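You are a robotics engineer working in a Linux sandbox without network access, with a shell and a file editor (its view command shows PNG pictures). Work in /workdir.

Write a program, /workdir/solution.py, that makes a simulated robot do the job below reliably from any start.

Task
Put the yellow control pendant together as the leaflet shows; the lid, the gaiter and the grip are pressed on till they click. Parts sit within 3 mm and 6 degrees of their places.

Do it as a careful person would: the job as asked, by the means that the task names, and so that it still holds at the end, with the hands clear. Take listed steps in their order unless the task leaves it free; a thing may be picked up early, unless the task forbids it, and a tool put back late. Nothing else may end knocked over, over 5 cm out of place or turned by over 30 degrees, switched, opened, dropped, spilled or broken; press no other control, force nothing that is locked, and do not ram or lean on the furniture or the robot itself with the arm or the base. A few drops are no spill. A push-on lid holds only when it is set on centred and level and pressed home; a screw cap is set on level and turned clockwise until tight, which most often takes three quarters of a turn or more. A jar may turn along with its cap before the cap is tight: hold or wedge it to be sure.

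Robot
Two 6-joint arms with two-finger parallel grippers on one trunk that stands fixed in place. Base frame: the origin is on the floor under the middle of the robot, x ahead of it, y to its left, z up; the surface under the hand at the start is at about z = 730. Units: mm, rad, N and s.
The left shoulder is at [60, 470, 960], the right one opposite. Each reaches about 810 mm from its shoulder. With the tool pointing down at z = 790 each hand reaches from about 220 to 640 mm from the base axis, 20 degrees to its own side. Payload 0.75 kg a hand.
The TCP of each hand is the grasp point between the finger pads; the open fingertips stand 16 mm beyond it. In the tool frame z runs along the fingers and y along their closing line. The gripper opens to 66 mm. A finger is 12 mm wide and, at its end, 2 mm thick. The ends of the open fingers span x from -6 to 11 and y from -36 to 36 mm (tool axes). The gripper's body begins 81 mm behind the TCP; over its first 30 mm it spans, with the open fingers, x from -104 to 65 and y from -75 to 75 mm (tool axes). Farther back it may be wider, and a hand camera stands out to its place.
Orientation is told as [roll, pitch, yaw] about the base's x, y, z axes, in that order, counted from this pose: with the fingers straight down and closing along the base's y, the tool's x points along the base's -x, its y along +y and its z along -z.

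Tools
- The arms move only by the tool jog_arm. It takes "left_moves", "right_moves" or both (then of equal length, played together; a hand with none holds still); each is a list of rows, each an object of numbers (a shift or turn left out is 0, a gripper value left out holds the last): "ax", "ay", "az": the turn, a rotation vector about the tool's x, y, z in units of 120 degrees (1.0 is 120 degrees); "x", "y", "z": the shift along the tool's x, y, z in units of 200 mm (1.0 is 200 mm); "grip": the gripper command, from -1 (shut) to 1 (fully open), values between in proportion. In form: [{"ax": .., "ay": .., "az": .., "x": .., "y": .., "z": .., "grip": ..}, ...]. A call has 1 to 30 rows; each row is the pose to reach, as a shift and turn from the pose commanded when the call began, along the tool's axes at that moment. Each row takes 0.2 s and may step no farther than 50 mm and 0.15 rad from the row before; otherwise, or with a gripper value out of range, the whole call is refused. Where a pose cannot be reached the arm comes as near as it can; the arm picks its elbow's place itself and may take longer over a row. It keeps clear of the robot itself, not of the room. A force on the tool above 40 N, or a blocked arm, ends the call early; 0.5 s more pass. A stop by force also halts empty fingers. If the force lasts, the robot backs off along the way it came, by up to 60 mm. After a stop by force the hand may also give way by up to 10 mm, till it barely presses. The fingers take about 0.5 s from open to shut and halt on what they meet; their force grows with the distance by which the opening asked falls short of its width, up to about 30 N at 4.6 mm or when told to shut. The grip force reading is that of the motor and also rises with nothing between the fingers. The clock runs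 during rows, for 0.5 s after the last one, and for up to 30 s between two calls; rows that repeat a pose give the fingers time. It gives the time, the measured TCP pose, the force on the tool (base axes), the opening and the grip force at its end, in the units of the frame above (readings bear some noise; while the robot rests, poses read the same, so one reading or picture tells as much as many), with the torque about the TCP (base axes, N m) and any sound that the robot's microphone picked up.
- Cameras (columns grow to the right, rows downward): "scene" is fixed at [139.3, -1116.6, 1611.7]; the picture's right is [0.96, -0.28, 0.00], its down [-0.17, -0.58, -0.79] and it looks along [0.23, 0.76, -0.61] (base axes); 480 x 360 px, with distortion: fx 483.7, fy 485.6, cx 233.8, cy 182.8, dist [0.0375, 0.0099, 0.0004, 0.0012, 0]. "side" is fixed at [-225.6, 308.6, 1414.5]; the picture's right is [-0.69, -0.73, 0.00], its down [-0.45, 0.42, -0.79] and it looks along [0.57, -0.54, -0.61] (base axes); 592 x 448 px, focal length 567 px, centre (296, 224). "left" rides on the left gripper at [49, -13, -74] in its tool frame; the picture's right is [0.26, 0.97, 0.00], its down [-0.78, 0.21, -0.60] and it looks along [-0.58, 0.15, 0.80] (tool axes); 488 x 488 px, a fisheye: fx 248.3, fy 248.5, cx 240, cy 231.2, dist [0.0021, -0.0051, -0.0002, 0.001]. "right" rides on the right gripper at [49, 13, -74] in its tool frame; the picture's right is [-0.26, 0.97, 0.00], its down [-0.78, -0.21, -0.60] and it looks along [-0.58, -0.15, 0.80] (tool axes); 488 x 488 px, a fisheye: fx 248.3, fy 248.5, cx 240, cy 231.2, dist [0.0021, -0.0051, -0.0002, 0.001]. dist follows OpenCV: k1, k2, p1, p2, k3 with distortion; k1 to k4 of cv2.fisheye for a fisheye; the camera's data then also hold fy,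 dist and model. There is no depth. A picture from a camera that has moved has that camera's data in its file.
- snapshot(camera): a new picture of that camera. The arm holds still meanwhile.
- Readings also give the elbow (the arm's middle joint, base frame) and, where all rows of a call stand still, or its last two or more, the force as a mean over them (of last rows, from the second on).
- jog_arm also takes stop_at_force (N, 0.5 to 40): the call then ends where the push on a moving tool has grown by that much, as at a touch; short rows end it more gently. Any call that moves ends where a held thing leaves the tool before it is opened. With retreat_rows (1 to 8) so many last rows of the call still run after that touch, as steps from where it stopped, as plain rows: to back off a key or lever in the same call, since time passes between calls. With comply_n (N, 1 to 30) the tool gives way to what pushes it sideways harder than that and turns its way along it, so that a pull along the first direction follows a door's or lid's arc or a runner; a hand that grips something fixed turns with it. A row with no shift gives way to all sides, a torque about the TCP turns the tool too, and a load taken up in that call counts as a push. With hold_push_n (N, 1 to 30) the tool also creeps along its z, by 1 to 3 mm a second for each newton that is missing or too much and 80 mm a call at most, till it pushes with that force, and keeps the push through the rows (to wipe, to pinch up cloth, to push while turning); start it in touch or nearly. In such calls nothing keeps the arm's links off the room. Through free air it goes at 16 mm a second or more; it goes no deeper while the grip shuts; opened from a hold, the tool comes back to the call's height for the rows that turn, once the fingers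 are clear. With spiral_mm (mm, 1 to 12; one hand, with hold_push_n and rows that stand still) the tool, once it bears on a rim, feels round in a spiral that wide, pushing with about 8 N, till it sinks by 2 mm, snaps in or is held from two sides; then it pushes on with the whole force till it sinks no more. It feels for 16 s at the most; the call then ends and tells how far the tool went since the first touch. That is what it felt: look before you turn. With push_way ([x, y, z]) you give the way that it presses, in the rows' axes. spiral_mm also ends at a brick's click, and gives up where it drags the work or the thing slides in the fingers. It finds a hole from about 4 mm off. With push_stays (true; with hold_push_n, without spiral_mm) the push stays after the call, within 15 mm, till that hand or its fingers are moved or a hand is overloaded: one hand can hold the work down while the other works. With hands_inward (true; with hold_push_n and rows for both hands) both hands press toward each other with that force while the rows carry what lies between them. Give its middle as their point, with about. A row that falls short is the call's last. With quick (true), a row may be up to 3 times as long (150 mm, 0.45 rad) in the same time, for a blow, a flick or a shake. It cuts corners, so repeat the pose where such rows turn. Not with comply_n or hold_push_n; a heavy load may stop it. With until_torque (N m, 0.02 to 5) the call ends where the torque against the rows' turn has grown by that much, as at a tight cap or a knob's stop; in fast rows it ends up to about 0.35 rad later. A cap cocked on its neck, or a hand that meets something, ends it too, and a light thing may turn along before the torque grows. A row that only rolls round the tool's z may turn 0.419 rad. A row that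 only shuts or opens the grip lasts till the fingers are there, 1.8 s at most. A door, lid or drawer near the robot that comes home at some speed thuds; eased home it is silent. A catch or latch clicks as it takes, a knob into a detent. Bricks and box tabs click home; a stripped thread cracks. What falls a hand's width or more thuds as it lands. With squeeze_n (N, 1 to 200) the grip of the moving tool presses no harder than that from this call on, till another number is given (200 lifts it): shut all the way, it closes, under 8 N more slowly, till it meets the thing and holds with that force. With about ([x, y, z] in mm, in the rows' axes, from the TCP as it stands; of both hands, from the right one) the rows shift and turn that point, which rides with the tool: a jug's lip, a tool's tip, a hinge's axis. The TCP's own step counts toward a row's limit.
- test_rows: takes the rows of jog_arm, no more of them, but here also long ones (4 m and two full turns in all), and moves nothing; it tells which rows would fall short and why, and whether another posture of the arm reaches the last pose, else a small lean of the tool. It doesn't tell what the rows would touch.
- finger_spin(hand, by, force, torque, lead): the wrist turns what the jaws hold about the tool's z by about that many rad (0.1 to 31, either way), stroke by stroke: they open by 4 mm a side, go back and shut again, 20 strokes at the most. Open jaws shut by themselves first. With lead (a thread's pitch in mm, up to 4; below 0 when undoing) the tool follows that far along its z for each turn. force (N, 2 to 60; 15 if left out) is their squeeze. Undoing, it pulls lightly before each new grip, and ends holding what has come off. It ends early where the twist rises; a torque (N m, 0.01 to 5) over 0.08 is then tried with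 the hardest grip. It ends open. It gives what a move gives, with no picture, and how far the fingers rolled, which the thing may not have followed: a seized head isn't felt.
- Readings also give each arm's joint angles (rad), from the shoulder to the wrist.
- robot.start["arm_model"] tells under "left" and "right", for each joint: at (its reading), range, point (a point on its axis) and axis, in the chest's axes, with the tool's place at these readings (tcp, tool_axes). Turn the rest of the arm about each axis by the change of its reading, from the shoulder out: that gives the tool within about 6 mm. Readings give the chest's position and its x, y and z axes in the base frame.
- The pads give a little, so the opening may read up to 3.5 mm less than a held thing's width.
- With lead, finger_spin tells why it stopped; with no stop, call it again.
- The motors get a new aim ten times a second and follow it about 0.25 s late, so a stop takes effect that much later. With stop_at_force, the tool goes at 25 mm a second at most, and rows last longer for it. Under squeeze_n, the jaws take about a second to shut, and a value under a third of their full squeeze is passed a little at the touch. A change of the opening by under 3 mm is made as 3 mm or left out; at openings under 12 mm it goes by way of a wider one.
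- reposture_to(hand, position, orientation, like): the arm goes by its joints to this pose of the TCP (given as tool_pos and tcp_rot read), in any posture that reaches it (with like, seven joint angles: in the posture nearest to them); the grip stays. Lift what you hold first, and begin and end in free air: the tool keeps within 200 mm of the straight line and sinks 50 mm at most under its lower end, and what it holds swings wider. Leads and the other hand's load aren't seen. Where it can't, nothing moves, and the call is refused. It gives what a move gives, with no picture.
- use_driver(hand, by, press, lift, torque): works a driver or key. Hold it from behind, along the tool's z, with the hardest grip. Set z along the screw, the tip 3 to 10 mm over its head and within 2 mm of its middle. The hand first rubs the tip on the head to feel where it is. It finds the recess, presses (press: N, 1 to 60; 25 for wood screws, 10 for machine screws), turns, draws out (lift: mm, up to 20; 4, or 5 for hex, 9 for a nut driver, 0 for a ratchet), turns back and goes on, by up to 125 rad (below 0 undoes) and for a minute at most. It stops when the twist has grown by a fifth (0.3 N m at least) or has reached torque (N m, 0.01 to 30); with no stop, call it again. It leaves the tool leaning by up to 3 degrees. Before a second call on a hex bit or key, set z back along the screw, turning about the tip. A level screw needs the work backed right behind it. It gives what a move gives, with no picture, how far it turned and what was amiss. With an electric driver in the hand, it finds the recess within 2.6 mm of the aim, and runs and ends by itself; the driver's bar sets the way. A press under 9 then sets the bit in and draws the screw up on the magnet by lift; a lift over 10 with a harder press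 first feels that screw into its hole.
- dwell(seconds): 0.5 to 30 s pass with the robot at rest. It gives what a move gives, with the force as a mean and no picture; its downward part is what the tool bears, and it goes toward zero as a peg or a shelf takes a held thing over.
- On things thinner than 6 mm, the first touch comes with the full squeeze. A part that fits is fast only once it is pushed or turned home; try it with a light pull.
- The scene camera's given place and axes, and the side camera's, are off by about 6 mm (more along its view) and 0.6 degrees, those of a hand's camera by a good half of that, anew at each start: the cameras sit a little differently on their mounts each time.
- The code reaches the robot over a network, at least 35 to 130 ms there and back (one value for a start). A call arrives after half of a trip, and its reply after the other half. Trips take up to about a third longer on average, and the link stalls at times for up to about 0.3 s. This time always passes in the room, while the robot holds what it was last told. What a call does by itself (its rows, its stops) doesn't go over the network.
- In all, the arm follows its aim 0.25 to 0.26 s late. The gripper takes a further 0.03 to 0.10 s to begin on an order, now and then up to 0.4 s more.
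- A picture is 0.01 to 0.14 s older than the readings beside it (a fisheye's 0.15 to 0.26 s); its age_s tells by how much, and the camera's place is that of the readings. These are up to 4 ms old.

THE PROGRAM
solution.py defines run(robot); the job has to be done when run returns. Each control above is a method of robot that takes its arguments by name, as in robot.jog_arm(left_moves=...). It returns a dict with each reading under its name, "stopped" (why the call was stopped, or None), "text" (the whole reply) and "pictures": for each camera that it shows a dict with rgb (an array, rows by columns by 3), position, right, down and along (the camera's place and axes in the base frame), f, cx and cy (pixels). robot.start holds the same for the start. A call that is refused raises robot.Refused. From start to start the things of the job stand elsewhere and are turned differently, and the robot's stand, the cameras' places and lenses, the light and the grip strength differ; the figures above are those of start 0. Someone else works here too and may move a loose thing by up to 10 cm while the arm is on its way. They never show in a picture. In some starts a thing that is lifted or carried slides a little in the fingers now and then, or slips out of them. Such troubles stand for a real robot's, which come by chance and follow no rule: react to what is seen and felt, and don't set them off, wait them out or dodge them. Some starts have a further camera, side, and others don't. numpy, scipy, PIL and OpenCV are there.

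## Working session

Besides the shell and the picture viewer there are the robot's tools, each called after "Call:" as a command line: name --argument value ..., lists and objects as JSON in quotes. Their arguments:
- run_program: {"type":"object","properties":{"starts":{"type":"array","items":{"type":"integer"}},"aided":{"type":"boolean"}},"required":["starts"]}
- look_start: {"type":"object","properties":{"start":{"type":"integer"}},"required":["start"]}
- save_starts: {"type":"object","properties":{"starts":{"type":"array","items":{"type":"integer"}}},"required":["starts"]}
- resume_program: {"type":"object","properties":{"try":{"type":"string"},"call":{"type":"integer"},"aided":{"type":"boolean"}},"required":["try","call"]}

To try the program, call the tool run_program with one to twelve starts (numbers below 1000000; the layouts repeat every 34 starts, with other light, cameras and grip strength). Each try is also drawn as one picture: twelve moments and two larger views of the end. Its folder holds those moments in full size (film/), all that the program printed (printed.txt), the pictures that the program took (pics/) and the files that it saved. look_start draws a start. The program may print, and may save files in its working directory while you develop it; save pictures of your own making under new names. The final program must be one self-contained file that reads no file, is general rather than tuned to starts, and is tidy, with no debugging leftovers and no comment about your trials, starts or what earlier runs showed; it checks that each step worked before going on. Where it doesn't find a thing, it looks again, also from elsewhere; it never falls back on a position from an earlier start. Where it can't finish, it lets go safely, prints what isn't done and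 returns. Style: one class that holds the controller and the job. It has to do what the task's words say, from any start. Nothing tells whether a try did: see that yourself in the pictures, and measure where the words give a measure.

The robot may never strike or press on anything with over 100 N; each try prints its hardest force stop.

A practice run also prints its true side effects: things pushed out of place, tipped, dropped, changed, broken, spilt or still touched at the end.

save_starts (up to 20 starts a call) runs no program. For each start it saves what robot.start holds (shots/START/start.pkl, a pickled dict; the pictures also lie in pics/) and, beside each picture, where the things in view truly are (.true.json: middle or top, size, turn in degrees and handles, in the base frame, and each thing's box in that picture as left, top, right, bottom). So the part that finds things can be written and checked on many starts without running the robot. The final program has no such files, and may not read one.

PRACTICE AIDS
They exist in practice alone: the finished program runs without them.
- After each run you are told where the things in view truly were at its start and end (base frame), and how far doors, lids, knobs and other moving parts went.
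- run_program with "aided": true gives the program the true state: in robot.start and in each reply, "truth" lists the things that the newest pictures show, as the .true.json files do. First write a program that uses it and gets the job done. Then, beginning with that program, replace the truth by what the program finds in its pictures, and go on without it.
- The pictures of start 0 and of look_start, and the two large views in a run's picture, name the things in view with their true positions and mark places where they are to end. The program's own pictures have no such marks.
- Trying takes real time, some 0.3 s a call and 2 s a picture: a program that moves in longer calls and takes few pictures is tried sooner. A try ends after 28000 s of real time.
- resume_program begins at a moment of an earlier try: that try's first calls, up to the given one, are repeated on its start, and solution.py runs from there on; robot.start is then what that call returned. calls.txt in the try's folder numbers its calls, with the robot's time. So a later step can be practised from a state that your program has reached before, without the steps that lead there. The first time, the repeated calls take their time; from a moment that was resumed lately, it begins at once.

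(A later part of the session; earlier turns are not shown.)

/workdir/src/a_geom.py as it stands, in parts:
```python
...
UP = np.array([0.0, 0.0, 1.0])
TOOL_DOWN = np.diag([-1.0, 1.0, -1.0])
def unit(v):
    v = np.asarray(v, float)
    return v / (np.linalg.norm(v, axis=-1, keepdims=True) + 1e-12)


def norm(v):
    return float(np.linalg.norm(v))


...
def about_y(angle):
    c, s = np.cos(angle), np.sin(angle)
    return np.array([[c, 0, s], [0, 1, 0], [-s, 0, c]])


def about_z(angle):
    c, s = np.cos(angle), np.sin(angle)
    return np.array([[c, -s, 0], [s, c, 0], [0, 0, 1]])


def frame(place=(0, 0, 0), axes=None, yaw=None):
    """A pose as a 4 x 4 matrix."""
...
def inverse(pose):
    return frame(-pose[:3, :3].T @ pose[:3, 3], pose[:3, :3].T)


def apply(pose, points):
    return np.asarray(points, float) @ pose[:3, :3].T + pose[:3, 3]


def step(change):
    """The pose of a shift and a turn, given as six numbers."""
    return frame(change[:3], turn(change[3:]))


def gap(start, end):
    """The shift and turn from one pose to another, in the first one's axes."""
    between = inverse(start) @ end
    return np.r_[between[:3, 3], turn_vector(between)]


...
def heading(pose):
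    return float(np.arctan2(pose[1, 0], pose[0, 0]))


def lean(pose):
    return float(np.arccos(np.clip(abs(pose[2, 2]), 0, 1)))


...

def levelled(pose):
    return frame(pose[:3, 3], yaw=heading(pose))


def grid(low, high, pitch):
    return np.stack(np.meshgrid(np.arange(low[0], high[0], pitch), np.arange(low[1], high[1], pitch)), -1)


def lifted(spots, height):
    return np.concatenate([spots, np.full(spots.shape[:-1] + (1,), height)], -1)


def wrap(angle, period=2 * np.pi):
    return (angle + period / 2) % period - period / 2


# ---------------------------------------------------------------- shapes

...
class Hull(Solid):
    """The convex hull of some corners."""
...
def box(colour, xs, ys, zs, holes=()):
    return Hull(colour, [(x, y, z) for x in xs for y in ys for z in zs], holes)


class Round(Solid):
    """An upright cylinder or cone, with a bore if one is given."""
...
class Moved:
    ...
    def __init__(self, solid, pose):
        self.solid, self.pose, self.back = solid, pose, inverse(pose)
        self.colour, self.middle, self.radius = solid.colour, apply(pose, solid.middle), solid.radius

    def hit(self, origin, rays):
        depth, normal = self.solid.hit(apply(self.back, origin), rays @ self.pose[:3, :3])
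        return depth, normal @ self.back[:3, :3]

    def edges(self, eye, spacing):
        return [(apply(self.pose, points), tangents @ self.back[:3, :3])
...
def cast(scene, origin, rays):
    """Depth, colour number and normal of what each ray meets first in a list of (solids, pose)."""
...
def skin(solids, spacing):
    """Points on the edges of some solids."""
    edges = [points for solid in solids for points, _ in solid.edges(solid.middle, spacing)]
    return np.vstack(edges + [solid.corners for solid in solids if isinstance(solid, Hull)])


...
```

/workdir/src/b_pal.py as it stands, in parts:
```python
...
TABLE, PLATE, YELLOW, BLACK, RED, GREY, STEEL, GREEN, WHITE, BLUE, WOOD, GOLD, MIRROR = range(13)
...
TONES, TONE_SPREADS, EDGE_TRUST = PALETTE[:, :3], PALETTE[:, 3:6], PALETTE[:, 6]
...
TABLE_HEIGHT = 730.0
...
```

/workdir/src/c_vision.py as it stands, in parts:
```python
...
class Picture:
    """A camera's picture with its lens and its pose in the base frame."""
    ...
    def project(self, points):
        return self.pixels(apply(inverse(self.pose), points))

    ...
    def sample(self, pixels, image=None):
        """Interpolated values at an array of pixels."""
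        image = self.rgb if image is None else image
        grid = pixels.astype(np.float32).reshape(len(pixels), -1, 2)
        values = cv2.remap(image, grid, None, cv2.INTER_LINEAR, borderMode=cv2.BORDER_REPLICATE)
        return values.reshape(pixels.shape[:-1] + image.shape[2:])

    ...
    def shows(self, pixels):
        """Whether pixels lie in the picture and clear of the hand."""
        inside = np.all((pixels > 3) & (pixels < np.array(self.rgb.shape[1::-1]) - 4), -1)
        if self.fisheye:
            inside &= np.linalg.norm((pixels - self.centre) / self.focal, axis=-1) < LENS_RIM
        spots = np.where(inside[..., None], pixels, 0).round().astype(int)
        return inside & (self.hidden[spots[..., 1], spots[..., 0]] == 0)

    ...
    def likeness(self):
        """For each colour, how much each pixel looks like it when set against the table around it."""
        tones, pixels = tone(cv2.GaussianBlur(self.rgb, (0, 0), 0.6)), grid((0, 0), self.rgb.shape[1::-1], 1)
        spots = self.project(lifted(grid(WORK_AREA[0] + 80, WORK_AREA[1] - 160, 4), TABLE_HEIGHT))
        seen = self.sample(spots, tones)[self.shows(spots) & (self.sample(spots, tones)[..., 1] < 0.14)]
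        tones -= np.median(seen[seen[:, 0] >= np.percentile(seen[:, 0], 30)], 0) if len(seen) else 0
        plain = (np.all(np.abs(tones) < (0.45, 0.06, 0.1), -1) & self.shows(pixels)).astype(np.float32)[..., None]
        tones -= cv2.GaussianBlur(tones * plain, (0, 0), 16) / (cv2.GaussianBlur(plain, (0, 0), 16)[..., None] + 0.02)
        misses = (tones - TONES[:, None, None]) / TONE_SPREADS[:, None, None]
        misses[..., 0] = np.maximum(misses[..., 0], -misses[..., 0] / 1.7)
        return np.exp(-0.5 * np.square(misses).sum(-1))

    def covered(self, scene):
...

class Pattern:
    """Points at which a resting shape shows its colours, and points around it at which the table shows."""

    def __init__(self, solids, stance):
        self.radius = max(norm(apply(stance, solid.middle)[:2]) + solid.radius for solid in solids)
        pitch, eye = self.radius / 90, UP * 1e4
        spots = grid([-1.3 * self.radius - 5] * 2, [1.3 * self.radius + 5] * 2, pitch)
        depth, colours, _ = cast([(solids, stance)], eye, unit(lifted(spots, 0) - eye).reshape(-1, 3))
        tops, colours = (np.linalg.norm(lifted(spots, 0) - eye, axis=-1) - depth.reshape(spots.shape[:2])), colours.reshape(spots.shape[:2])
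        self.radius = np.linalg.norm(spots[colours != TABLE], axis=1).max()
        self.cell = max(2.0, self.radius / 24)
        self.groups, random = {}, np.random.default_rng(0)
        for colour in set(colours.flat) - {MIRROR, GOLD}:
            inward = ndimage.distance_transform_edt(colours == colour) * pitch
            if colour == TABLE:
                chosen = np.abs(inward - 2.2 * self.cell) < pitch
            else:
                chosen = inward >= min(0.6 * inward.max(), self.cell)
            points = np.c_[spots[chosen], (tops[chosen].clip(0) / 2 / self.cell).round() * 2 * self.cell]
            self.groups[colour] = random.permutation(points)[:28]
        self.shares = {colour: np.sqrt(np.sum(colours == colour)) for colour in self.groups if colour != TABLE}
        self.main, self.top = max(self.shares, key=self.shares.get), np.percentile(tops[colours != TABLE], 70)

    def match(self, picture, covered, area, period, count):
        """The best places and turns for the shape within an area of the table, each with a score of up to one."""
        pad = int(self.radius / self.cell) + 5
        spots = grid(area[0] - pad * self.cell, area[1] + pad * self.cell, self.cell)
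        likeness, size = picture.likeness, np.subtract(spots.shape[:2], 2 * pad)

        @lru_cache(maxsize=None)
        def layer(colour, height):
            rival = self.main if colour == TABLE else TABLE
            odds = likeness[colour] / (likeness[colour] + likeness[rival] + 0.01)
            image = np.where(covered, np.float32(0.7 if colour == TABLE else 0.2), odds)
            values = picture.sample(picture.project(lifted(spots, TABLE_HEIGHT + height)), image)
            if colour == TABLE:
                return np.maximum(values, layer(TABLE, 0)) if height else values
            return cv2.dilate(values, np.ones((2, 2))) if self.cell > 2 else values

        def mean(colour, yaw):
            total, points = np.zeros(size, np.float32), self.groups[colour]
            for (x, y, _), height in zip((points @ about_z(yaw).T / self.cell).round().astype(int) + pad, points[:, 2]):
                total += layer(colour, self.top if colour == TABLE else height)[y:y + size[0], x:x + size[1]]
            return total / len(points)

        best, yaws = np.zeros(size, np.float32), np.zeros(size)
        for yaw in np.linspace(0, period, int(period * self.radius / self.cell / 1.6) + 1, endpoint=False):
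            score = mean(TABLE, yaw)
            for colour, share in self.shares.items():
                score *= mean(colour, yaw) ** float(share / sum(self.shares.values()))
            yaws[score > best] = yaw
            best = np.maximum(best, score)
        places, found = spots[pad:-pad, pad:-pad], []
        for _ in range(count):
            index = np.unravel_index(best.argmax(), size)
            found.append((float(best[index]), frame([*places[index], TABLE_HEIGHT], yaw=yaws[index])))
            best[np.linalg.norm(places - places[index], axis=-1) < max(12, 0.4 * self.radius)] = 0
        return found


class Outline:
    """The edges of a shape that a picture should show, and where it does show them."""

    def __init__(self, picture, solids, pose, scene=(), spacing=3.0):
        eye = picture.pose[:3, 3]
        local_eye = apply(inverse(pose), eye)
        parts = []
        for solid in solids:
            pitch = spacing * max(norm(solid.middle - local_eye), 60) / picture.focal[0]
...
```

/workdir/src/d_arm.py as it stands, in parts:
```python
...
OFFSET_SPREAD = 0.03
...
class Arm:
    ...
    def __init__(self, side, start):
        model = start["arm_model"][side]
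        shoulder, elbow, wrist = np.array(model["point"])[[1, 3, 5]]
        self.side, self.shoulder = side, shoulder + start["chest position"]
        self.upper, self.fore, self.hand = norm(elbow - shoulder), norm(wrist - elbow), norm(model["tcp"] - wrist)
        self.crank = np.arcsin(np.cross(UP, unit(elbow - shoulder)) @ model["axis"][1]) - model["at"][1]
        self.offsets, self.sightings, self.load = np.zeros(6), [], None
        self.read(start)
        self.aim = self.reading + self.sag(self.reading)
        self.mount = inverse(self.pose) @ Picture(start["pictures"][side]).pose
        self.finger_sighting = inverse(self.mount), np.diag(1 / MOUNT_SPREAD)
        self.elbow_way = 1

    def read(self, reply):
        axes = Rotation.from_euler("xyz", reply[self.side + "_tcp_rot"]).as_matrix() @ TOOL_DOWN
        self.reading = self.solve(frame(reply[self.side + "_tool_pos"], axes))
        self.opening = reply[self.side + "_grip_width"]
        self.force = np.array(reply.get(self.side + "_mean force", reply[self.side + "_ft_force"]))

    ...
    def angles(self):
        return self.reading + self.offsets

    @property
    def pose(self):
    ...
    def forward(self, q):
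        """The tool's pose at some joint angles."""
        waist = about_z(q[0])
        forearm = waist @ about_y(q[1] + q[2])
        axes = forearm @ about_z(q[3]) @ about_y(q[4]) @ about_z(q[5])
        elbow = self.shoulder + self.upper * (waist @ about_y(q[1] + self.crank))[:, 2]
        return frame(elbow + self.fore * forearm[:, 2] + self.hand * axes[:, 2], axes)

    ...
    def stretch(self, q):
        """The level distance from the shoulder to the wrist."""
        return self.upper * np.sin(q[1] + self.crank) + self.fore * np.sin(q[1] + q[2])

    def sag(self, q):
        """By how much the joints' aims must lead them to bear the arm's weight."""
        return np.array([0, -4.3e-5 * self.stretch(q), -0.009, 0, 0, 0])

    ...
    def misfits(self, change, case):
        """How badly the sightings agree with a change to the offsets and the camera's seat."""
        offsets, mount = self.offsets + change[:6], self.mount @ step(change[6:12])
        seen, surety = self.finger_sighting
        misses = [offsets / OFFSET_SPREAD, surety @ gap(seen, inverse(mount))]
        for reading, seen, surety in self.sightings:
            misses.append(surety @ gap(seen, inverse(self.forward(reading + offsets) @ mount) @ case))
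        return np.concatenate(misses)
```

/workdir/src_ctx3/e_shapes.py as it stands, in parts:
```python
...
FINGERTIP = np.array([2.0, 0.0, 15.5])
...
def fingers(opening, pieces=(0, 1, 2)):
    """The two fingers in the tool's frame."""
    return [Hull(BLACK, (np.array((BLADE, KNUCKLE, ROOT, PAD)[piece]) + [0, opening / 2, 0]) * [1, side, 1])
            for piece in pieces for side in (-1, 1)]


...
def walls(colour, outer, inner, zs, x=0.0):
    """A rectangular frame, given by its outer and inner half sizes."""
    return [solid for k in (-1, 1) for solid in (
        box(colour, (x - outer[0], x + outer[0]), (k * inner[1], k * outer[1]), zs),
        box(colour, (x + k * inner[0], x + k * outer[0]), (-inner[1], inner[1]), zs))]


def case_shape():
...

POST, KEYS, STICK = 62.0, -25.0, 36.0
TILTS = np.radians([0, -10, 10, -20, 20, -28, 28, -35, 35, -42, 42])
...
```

```bash
cd /workdir; cp -r src src_ctx4; python - <<'EOF'
import re
def sub(f,a,b,n=1):
    s=open(f).read(); assert a in s,(f,a); open(f,'w').write(s.replace(a,b) if n==0 else s.replace(a,b,n))
# geometry
f='src/a_geom.py'
sub(f,'''        self.colour, self.middle, self.radius = solid.colour, apply(pose, solid.middle), solid.radius

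''','''        self.colour, self.middle, self.radius = solid.colour, apply(pose, solid.middle), solid.radius
        self.low, self.high = apply(pose, solid.corners).min(0), apply(pose, solid.corners).max(0)

    def distance(self, points):
        return self.solid.distance(apply(self.back, points))

''')
sub(f,'''def lean(pose):
    return float(np.arccos(np.clip(abs(pose[2, 2]), 0, 1)))
''','''def bearing(start, end):
    return float(np.arctan2(end[1] - start[1], end[0] - start[0]))


def lean(pose):
    return float(np.arccos(np.clip(pose[2, 2], -1, 1)))


def differ(first, second, shift, angle):
    """Whether two poses are farther apart than a shift or an angle."""
    change = gap(first, second)
    return norm(change[:3]) > shift or norm(change[3:]) > angle


def best_of(pairs):
    """The pair whose first value is the highest."""
    return max(pairs, key=lambda pair: pair[0], default=(0.0, None))
''')
sub(f,'''def levelled(pose):
    return frame(pose[:3, 3], yaw=heading(pose))


''','')
sub(f,'''def wrap(angle, period=2 * np.pi):
    return (angle + period / 2) % period - period / 2


''','')
# pattern
f='src/c_vision.py'
s=open(f).read(); a=s.index('class Pattern:'); b=s.index('class Outline:')
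s=s[:a]+'''class Pattern:
    """Points at which a resting shape shows its colours, and points around it at which the table shows."""

    def __init__(self, solids, stance):
        half = 1.3 * max(norm(apply(stance, solid.middle)[:2]) + solid.radius for solid in solids) + 5
        pitch, eye = half / 110, UP * 1e4
        spots = grid((-half, -half), (half, half), pitch)
        rays = unit(lifted(spots, 0) - eye).reshape(-1, 3)
        depth, colours, _ = cast([(solids, stance)], eye, rays)
        tops, colours = (eye[2] + rays[:, 2] * depth).reshape(spots.shape[:2]), colours.reshape(spots.shape[:2])
        tops = tops[tuple(ndimage.distance_transform_edt(np.isinf(tops) | (colours == MIRROR), return_indices=True)[1])]
        self.radius = np.linalg.norm(spots[colours != TABLE], axis=1).max()
        self.cell = float(np.clip(self.radius / 24, 2, 5))
        areas = {colour: np.sum(colours == colour) * pitch ** 2 for colour in set(colours.flat) - {TABLE, MIRROR, GOLD}}
        self.shares = {colour: np.sqrt(area) for colour, area in areas.items() if area > 60}
        self.main, self.groups = max(self.shares, key=self.shares.get), {}
        for colour in (TABLE, *self.shares):
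            inward = ndimage.distance_transform_edt(colours == colour) * pitch
            chosen = np.abs(inward - 2.2 * self.cell) < pitch if colour == TABLE else inward >= min(0.6 * inward.max(), self.cell)
            points = np.c_[spots[chosen], (tops[chosen] / 1.5 / self.cell).round() * 1.5 * self.cell]
            self.groups[colour] = np.random.default_rng(0).permutation(points)[:36]

    def match(self, picture, covered, area, period):
        """The best places and turns for the shape within an area of the table, each with a score of up to one."""
        pad = int(self.radius / self.cell) + 5
        spots = grid(area[0] - pad * self.cell, area[1] + pad * self.cell, self.cell)
        likeness, size = picture.likeness, np.subtract(spots.shape[:2], 2 * pad)

        @lru_cache(maxsize=None)
        def layer(colour, height):
            rival = self.main if colour == TABLE else TABLE
            odds = likeness[colour] / (likeness[colour] + likeness[rival] + 0.01)
            image = np.where(covered, np.float32(0.7 if colour == TABLE else 0.2), odds)
            values = picture.sample(picture.project(lifted(spots, TABLE_HEIGHT + height)), image)
            if colour == TABLE:
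                return np.maximum(values, layer(TABLE, 0)) if 0 < height < 60 else values
            return cv2.dilate(values, np.ones((2, 2))) if self.cell > 2 else values

        def mean(colour, yaw):
            total, points = np.zeros(size, np.float32), self.groups[colour]
            for (x, y, _), height in zip((points @ about_z(yaw).T / self.cell).round().astype(int) + pad, points[:, 2]):
                total += layer(colour, height)[y:y + size[0], x:x + size[1]]
            return total / len(points)

        best, yaws = np.zeros(size, np.float32), np.zeros(size)
        for yaw in np.linspace(0, period, int(period * self.radius / self.cell / 1.6) + 1, endpoint=False):
            score = mean(TABLE, yaw)
            for colour, share in self.shares.items():
                score *= mean(colour, yaw) ** float(share / sum(self.shares.values()))
            yaws[score > best] = yaw
            best = np.maximum(best, score)
        layer.cache_clear()
        places, found = spots[pad:-pad, pad:-pad], []
        while len(found) < 3 and best.max() > 0.22:
            index = np.unravel_index(best.argmax(), size)
            found.append((float(best[index]), frame([*places[index], TABLE_HEIGHT], yaw=yaws[index])))
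            best[np.linalg.norm(places - places[index], axis=-1) < max(12, 0.4 * self.radius)] = 0
        return found


'''+s[b:]
s=s.replace('''        misses = (tones - TONES[:, None, None]) / TONE_SPREADS[:, None, None]
        misses[..., 0] = np.maximum(misses[..., 0], -misses[..., 0] / 1.7)
        return np.exp(-0.5 * np.square(misses).sum(-1))
''','''        likeness = []
        for typical, spread in zip(TONES[:GOLD], TONE_SPREADS):
            misses = (tones - typical) / spread
            misses[..., 0] = np.maximum(misses[..., 0], -misses[..., 0] / 1.7)
            likeness.append(np.exp(-0.5 * np.square(misses).sum(-1)))
        return likeness
''')
open(f,'w').write(s)
# arm flex
f='src/d_arm.py'
sub(f,'''        return self.reading + self.offsets

''','''        return self.reading + self.error(self.reading)

''')
sub(f,'''    def sag(self, q):''','''    def error(self, q):
        """By how much the joints truly stand beyond their readings; the shoulder bends as the arm stretches."""
        return self.offsets + [0, 2.5e-5 * (self.stretch(q) - 500), 0, 0, 0, 0]

    def sag(self, q):''')
sub(f,'''        offsets, mount = self.offsets + change[:6], self.mount @ step(change[6:12])
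        seen, surety = self.finger_sighting
        misses = [offsets / OFFSET_SPREAD, surety @ gap(seen, inverse(mount))]
        for reading, seen, surety in self.sightings:
            misses.append(surety @ gap(seen, inverse(self.forward(reading + offsets) @ mount) @ case))
''','''        mount, (seen, sure) = self.mount @ step(change[6:]), self.finger_sighting
        misses = [(self.offsets + change[:6]) / OFFSET_SPREAD, sure @ gap(seen, inverse(mount))]
        for reading, seen, sure in self.sightings:
            camera = self.forward(reading + self.error(reading) + change[:6]) @ mount
            misses.append(sure @ gap(seen, inverse(camera) @ case))
''')
sub(f,'''        self.mount = inverse(self.pose) @ Picture(start["pictures"][side]).pose''','''        self.mount = inverse(self.forward(self.reading)) @ Picture(start["pictures"][side]).pose''')
# shapes
f='src/e_shapes.py'
s=open(f).read(); a=s.index('POST, KEYS, STICK =')
s=s[:a]+'''def leaflet_shape():
    """A pale wedge with the yellow drawings of the steps on its face."""
    drawings = [(-153, 197), (-51, 193), (51, 197), (153, 190), (-165, 103), (-52, 110), (50, 125), (140, 105),
                (-165, 28), (-88, 20), (50, 48), (150, 43)]
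    return [Hull(TABLE, [(x, y, z) for x in (-210, 210) for y, z in ((-96, 0), (96, 0), (57, 265))]),
            *(Hull(YELLOW, [(x + i, 0.577 * (z + j) - 96 - k, z + j) for i in (-25, 25) for j in (-8, 8) for k in (0, 1)])
              for x, z in drawings)]


POST, KEYS, STICK = 62.0, -25.0, 36.0
LABEL = np.array([(x, -27.1, z) for x in np.linspace(-27, 27, 10) for z in (25, 29, 33)])
TILTS = np.radians([0, -10, 10, -20, 20, -28, 28, -35, 35, -42, 42, -50, 50, -58, 58])
ON_TABLE = (4, 4, 0.6, 0.004, 0.004, 0.12)


@dataclass
class Grasp:
    """The lowest point of a part that the fingertips reach, which way they close on it, and how wide it is there."""
    point: tuple
    heading: float
    width: float
    cost: float = 0.0
    seats: bool = True

    def pose(self, tilt):
        """The tool's pose in the part's frame; a tilted finger reaches the point with its lower corner."""
        side = np.array([5.0 * np.sign(tilt), 0, 0])
        return (frame(self.point, yaw=self.heading - np.pi / 2) @ frame(side * (1 - abs(tilt)), about_y(tilt) @ TOOL_DOWN)
                @ frame(side - FINGERTIP))


@dataclass(eq=False)
class Hold:
    """A grasp at some tilt, with the tool's pose in the part's frame."""
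    grasp: Grasp
    pose: np.ndarray
    cost: float


@dataclass(eq=False)
class Kind:
    """A kind of thing; it looks the same after a turn by a whole circle divided by its symmetry.

    Heights above its seat: it comes in at arrival, is lined up at hover, meets the work at entry and is let go at drop.
    """
    name: str
    solids: list
    symmetry: int = 1
    grasps: tuple = ()
    squeeze: float = 15.0
    arrival: float = 0.0
    hover: float = 0.0
    entry: float = 0.0
    drop: float = 0.0
    clicks: bool = False
    sure: float = 0.3
    rests: tuple = (0,)
    spread: tuple = ON_TABLE

    def __post_init__(self):
        self.points = skin(self.solids, 9)
        self.turns = [frame(yaw=2 * np.pi * k / self.symmetry) for k in range(self.symmetry)]
        self.height = max(solid.high[2] for solid in self.solids)
        self.holds = [Hold(grasp, grasp.pose(tilt), grasp.cost + (tilt / 0.6) ** 2) for grasp in self.grasps for tilt in TILTS]

    def turned_like(self, pose, other):
        """Of the poses that look the same as one, the nearest to another."""
        return min((pose @ turn for turn in self.turns), key=lambda same: norm(gap(same, other)[3:]))


ROUND, ALONG, ACROSS = 24, (0.0, np.pi), (np.pi / 2, -np.pi / 2)
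CASE = Kind("case", case_shape(), 2, spread=(3, 3, 1, 0.004, 0.004, 0.03))
GROMMET = Kind(
    "slot grommet",
    [box(BLACK, (-3.4, 3.4), (-8.1, 8.1), (0.6, 17.6)),
     *(box(BLACK, (k * 3.4, k * 7.45), (-12, 12), (0.6, 17.6)) for k in (-1, 1))],
    2, [Grasp((0, 0, 4.5), 0, 15), Grasp((0, 0, 8.5), 0, 15, 0.2)], 20, arrival=36, hover=25, entry=18, sure=0.45)
DAMPER = Kind(
    "damper ring", [Round(RED, 8, (0, 11.7), bore=3.5), Round(BLACK, 3.45, (0, 11.6))],
    ROUND, [Grasp((0, 0, 3.5), 0, 16)], 5, arrival=44, hover=31, entry=26.5, drop=14)
BOARD = Kind(
    "joystick board",
    [box(GREEN, (-71, 71), (-18, 18), (0, 2.1), [(-POST, 0, 3.8), (POST, 0, 3.8)]),
     box(BLACK, (STICK - 11, STICK + 11), (-10.8, 10.8), (2.1, 14)), Round(MIRROR, 4, (14, 75), STICK),
     *walls(WHITE, (26.6, 16.5), (23.7, 13.6), (2.1, 6), KEYS), *(Round(GOLD, 5.9, (2.1, 2.3), KEYS + x) for x in (-12, 12))],
    1, [*(Grasp((STICK, 0, 5.5), heading, 22) for heading in ALONG + ACROSS),
        *(Grasp((STICK, 0, 35), k * np.pi / 4, 8, 1.5, False) for k in range(8))], 30,
    arrival=36, hover=23, entry=14.5, sure=0.25, rests=(5,), spread=(5, 5, 5, 0.16, 0.16, 0.1))
KEYPAD = Kind(
    "keypad",
    [box(GREY, (-23.1, 23.1), (-13.1, 13.1), (0.5, 4.2)), *(Round(GREY, 7.9, (4.2, 27.4), x) for x in (-12, 12))],
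    2, [Grasp((12, 0, 15.5), heading, 16) for heading in ACROSS], 15, arrival=80, hover=7.5, entry=4, sure=0.25)
GASKET = Kind(
    "gasket", walls(BLUE, (93, 27), (89.2, 23.2), (1, 3.2)),
    2, [Grasp((x, 0, 0.5), heading, 54, abs(x) / 80) for x in (0, 35, 70) for heading in ACROSS], 10,
    arrival=70, hover=8, entry=4, sure=0.4, rests=(12, 0), spread=(5, 5, 3, 0.02, 0.02, 0.06))
LID = Kind(
    "lid",
    [box(YELLOW, (-93, 93), (-27, 27), (6.8, 11), [(KEYS - 12, 0, 9.5), (KEYS + 12, 0, 9.5), (STICK, 0, 11)]),
     Round(YELLOW, 14, (11, 15.5), STICK, bore=11)],
    1, [*(Grasp((x, 0, 6.3), heading, 54, abs(x) / 100) for x in (0, -30, 30) for heading in ACROSS),
        *(Grasp((x, 0, 6.3), heading, 54, 0.7, False) for x in (-60, 60) for heading in ACROSS),
        *(Grasp((STICK, 0, 11.8), k * np.pi / 4, 28, 1.0, False) for k in range(8))], 30,
    arrival=72, hover=13, entry=7, clicks=True)
GAITER = Kind(
    "gaiter",
    [Round(BLACK, 21.9, (0, 2.8)), Round(BLACK, 18.4, (2.8, 7)), Round(BLACK, (18.4, 10.1), (7, 27)), Round(BLACK, 7, (27, 33.8))],
    ROUND, [Grasp((0, 0, 28.5), 0, 14)], 15, arrival=62, hover=55, entry=24, clicks=True, sure=0.5)
COLLAR = Kind(
    "collar", [Round(STEEL, 25.2, (9.2, 9.5), bore=19.6)],
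    ROUND, [Grasp((0, 0, 2), 0, 50.5)], 15, arrival=58, hover=24, entry=5, sure=0.35)
GRIP = Kind(
    "grip",
    [Round(RED, (9.4, 12.4), (0, 4)), Round(RED, 12.4, (4, 20)), Round(RED, (12.4, 10.8), (20, 25)), Round(RED, (10.8, 6), (25, 27))],
    ROUND, [Grasp((0, 0, 7.5), 0, 25)], 20, arrival=28, hover=19, entry=15, clicks=True, sure=0.55)
REST = Kind(
    "board rest", [*(box(WOOD, (x - 7, x + 7), (-75, 75), (0, 12)) for x in (-40, 40)), box(WOOD, (-33, 33), (-12, 12), (0, 4))],
    2, sure=0.22)
LEAFLET = Kind("leaflet", leaflet_shape())


class Thing:
    """A thing on the table; a part has its seat in the frame of the thing that takes it."""

    def __init__(self, kind, base=None, seat=(0, 0, 0)):
        self.kind, self.solids, self.base, self.seat, self.pose = kind, list(kind.solids), base, frame(seat), None

    @property
    def goal(self):
        return self.base.goal @ self.seat if self.base else self.pose


@dataclass
class Load:
    """A part in a hand, its pose in the tool's frame, and its width between the fingers."""
    thing: Thing
    pose: np.ndarray
    width: float


@dataclass
class Plan:
    """How an arm takes a part and sets it down, with the part's turn at both ends; with no spot it goes to its seat."""
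    cost: float
    arm: Arm
    hold: Hold
    margin: float
    first_turn: np.ndarray
    last_turn: np.ndarray
    spot: np.ndarray = None
'''
open(f,'w').write(s)
EOF
cat src/b_pal.py | head -5; grep -n "offsets" src/f_ctl.py src/g_plan.py src/h_job.py
```

```text
# ---------------------------------------------------------------- colours

TABLE, PLATE, YELLOW, BLACK, RED, GREY, STEEL, GREEN, WHITE, BLUE, WOOD, GOLD, MIRROR = range(13)
src/f_ctl.py:81:            aims.append(q - arm.offsets + arm.sag(q) + slack * arm.play(q))
src/f_ctl.py:112:        aim = q - arm.offsets + arm.sag(q) + arm.play(q) * [1, 1, arm.elbow_way, 0, -1, 0]
src/f_ctl.py:142:        points = np.vstack([apply(pose, points), apply(arm.forward(q - arm.offsets + arm.sag(q)), points)])
src/f_ctl.py:216:        """Fit both arms' offsets, their cameras' seats and the case's pose to all sightings of the case."""
src/f_ctl.py:226:            arm.offsets, arm.mount = arm.offsets + part[:6], arm.mount @ step(part[6:])
src/f_ctl.py:227:        self.note('calib', np.degrees(self.right.offsets), np.degrees(self.left.offsets), self.case.pose[:3, 3], np.degrees(heading(self.case.pose)), misfits(np.zeros(30))[3:].std())
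```

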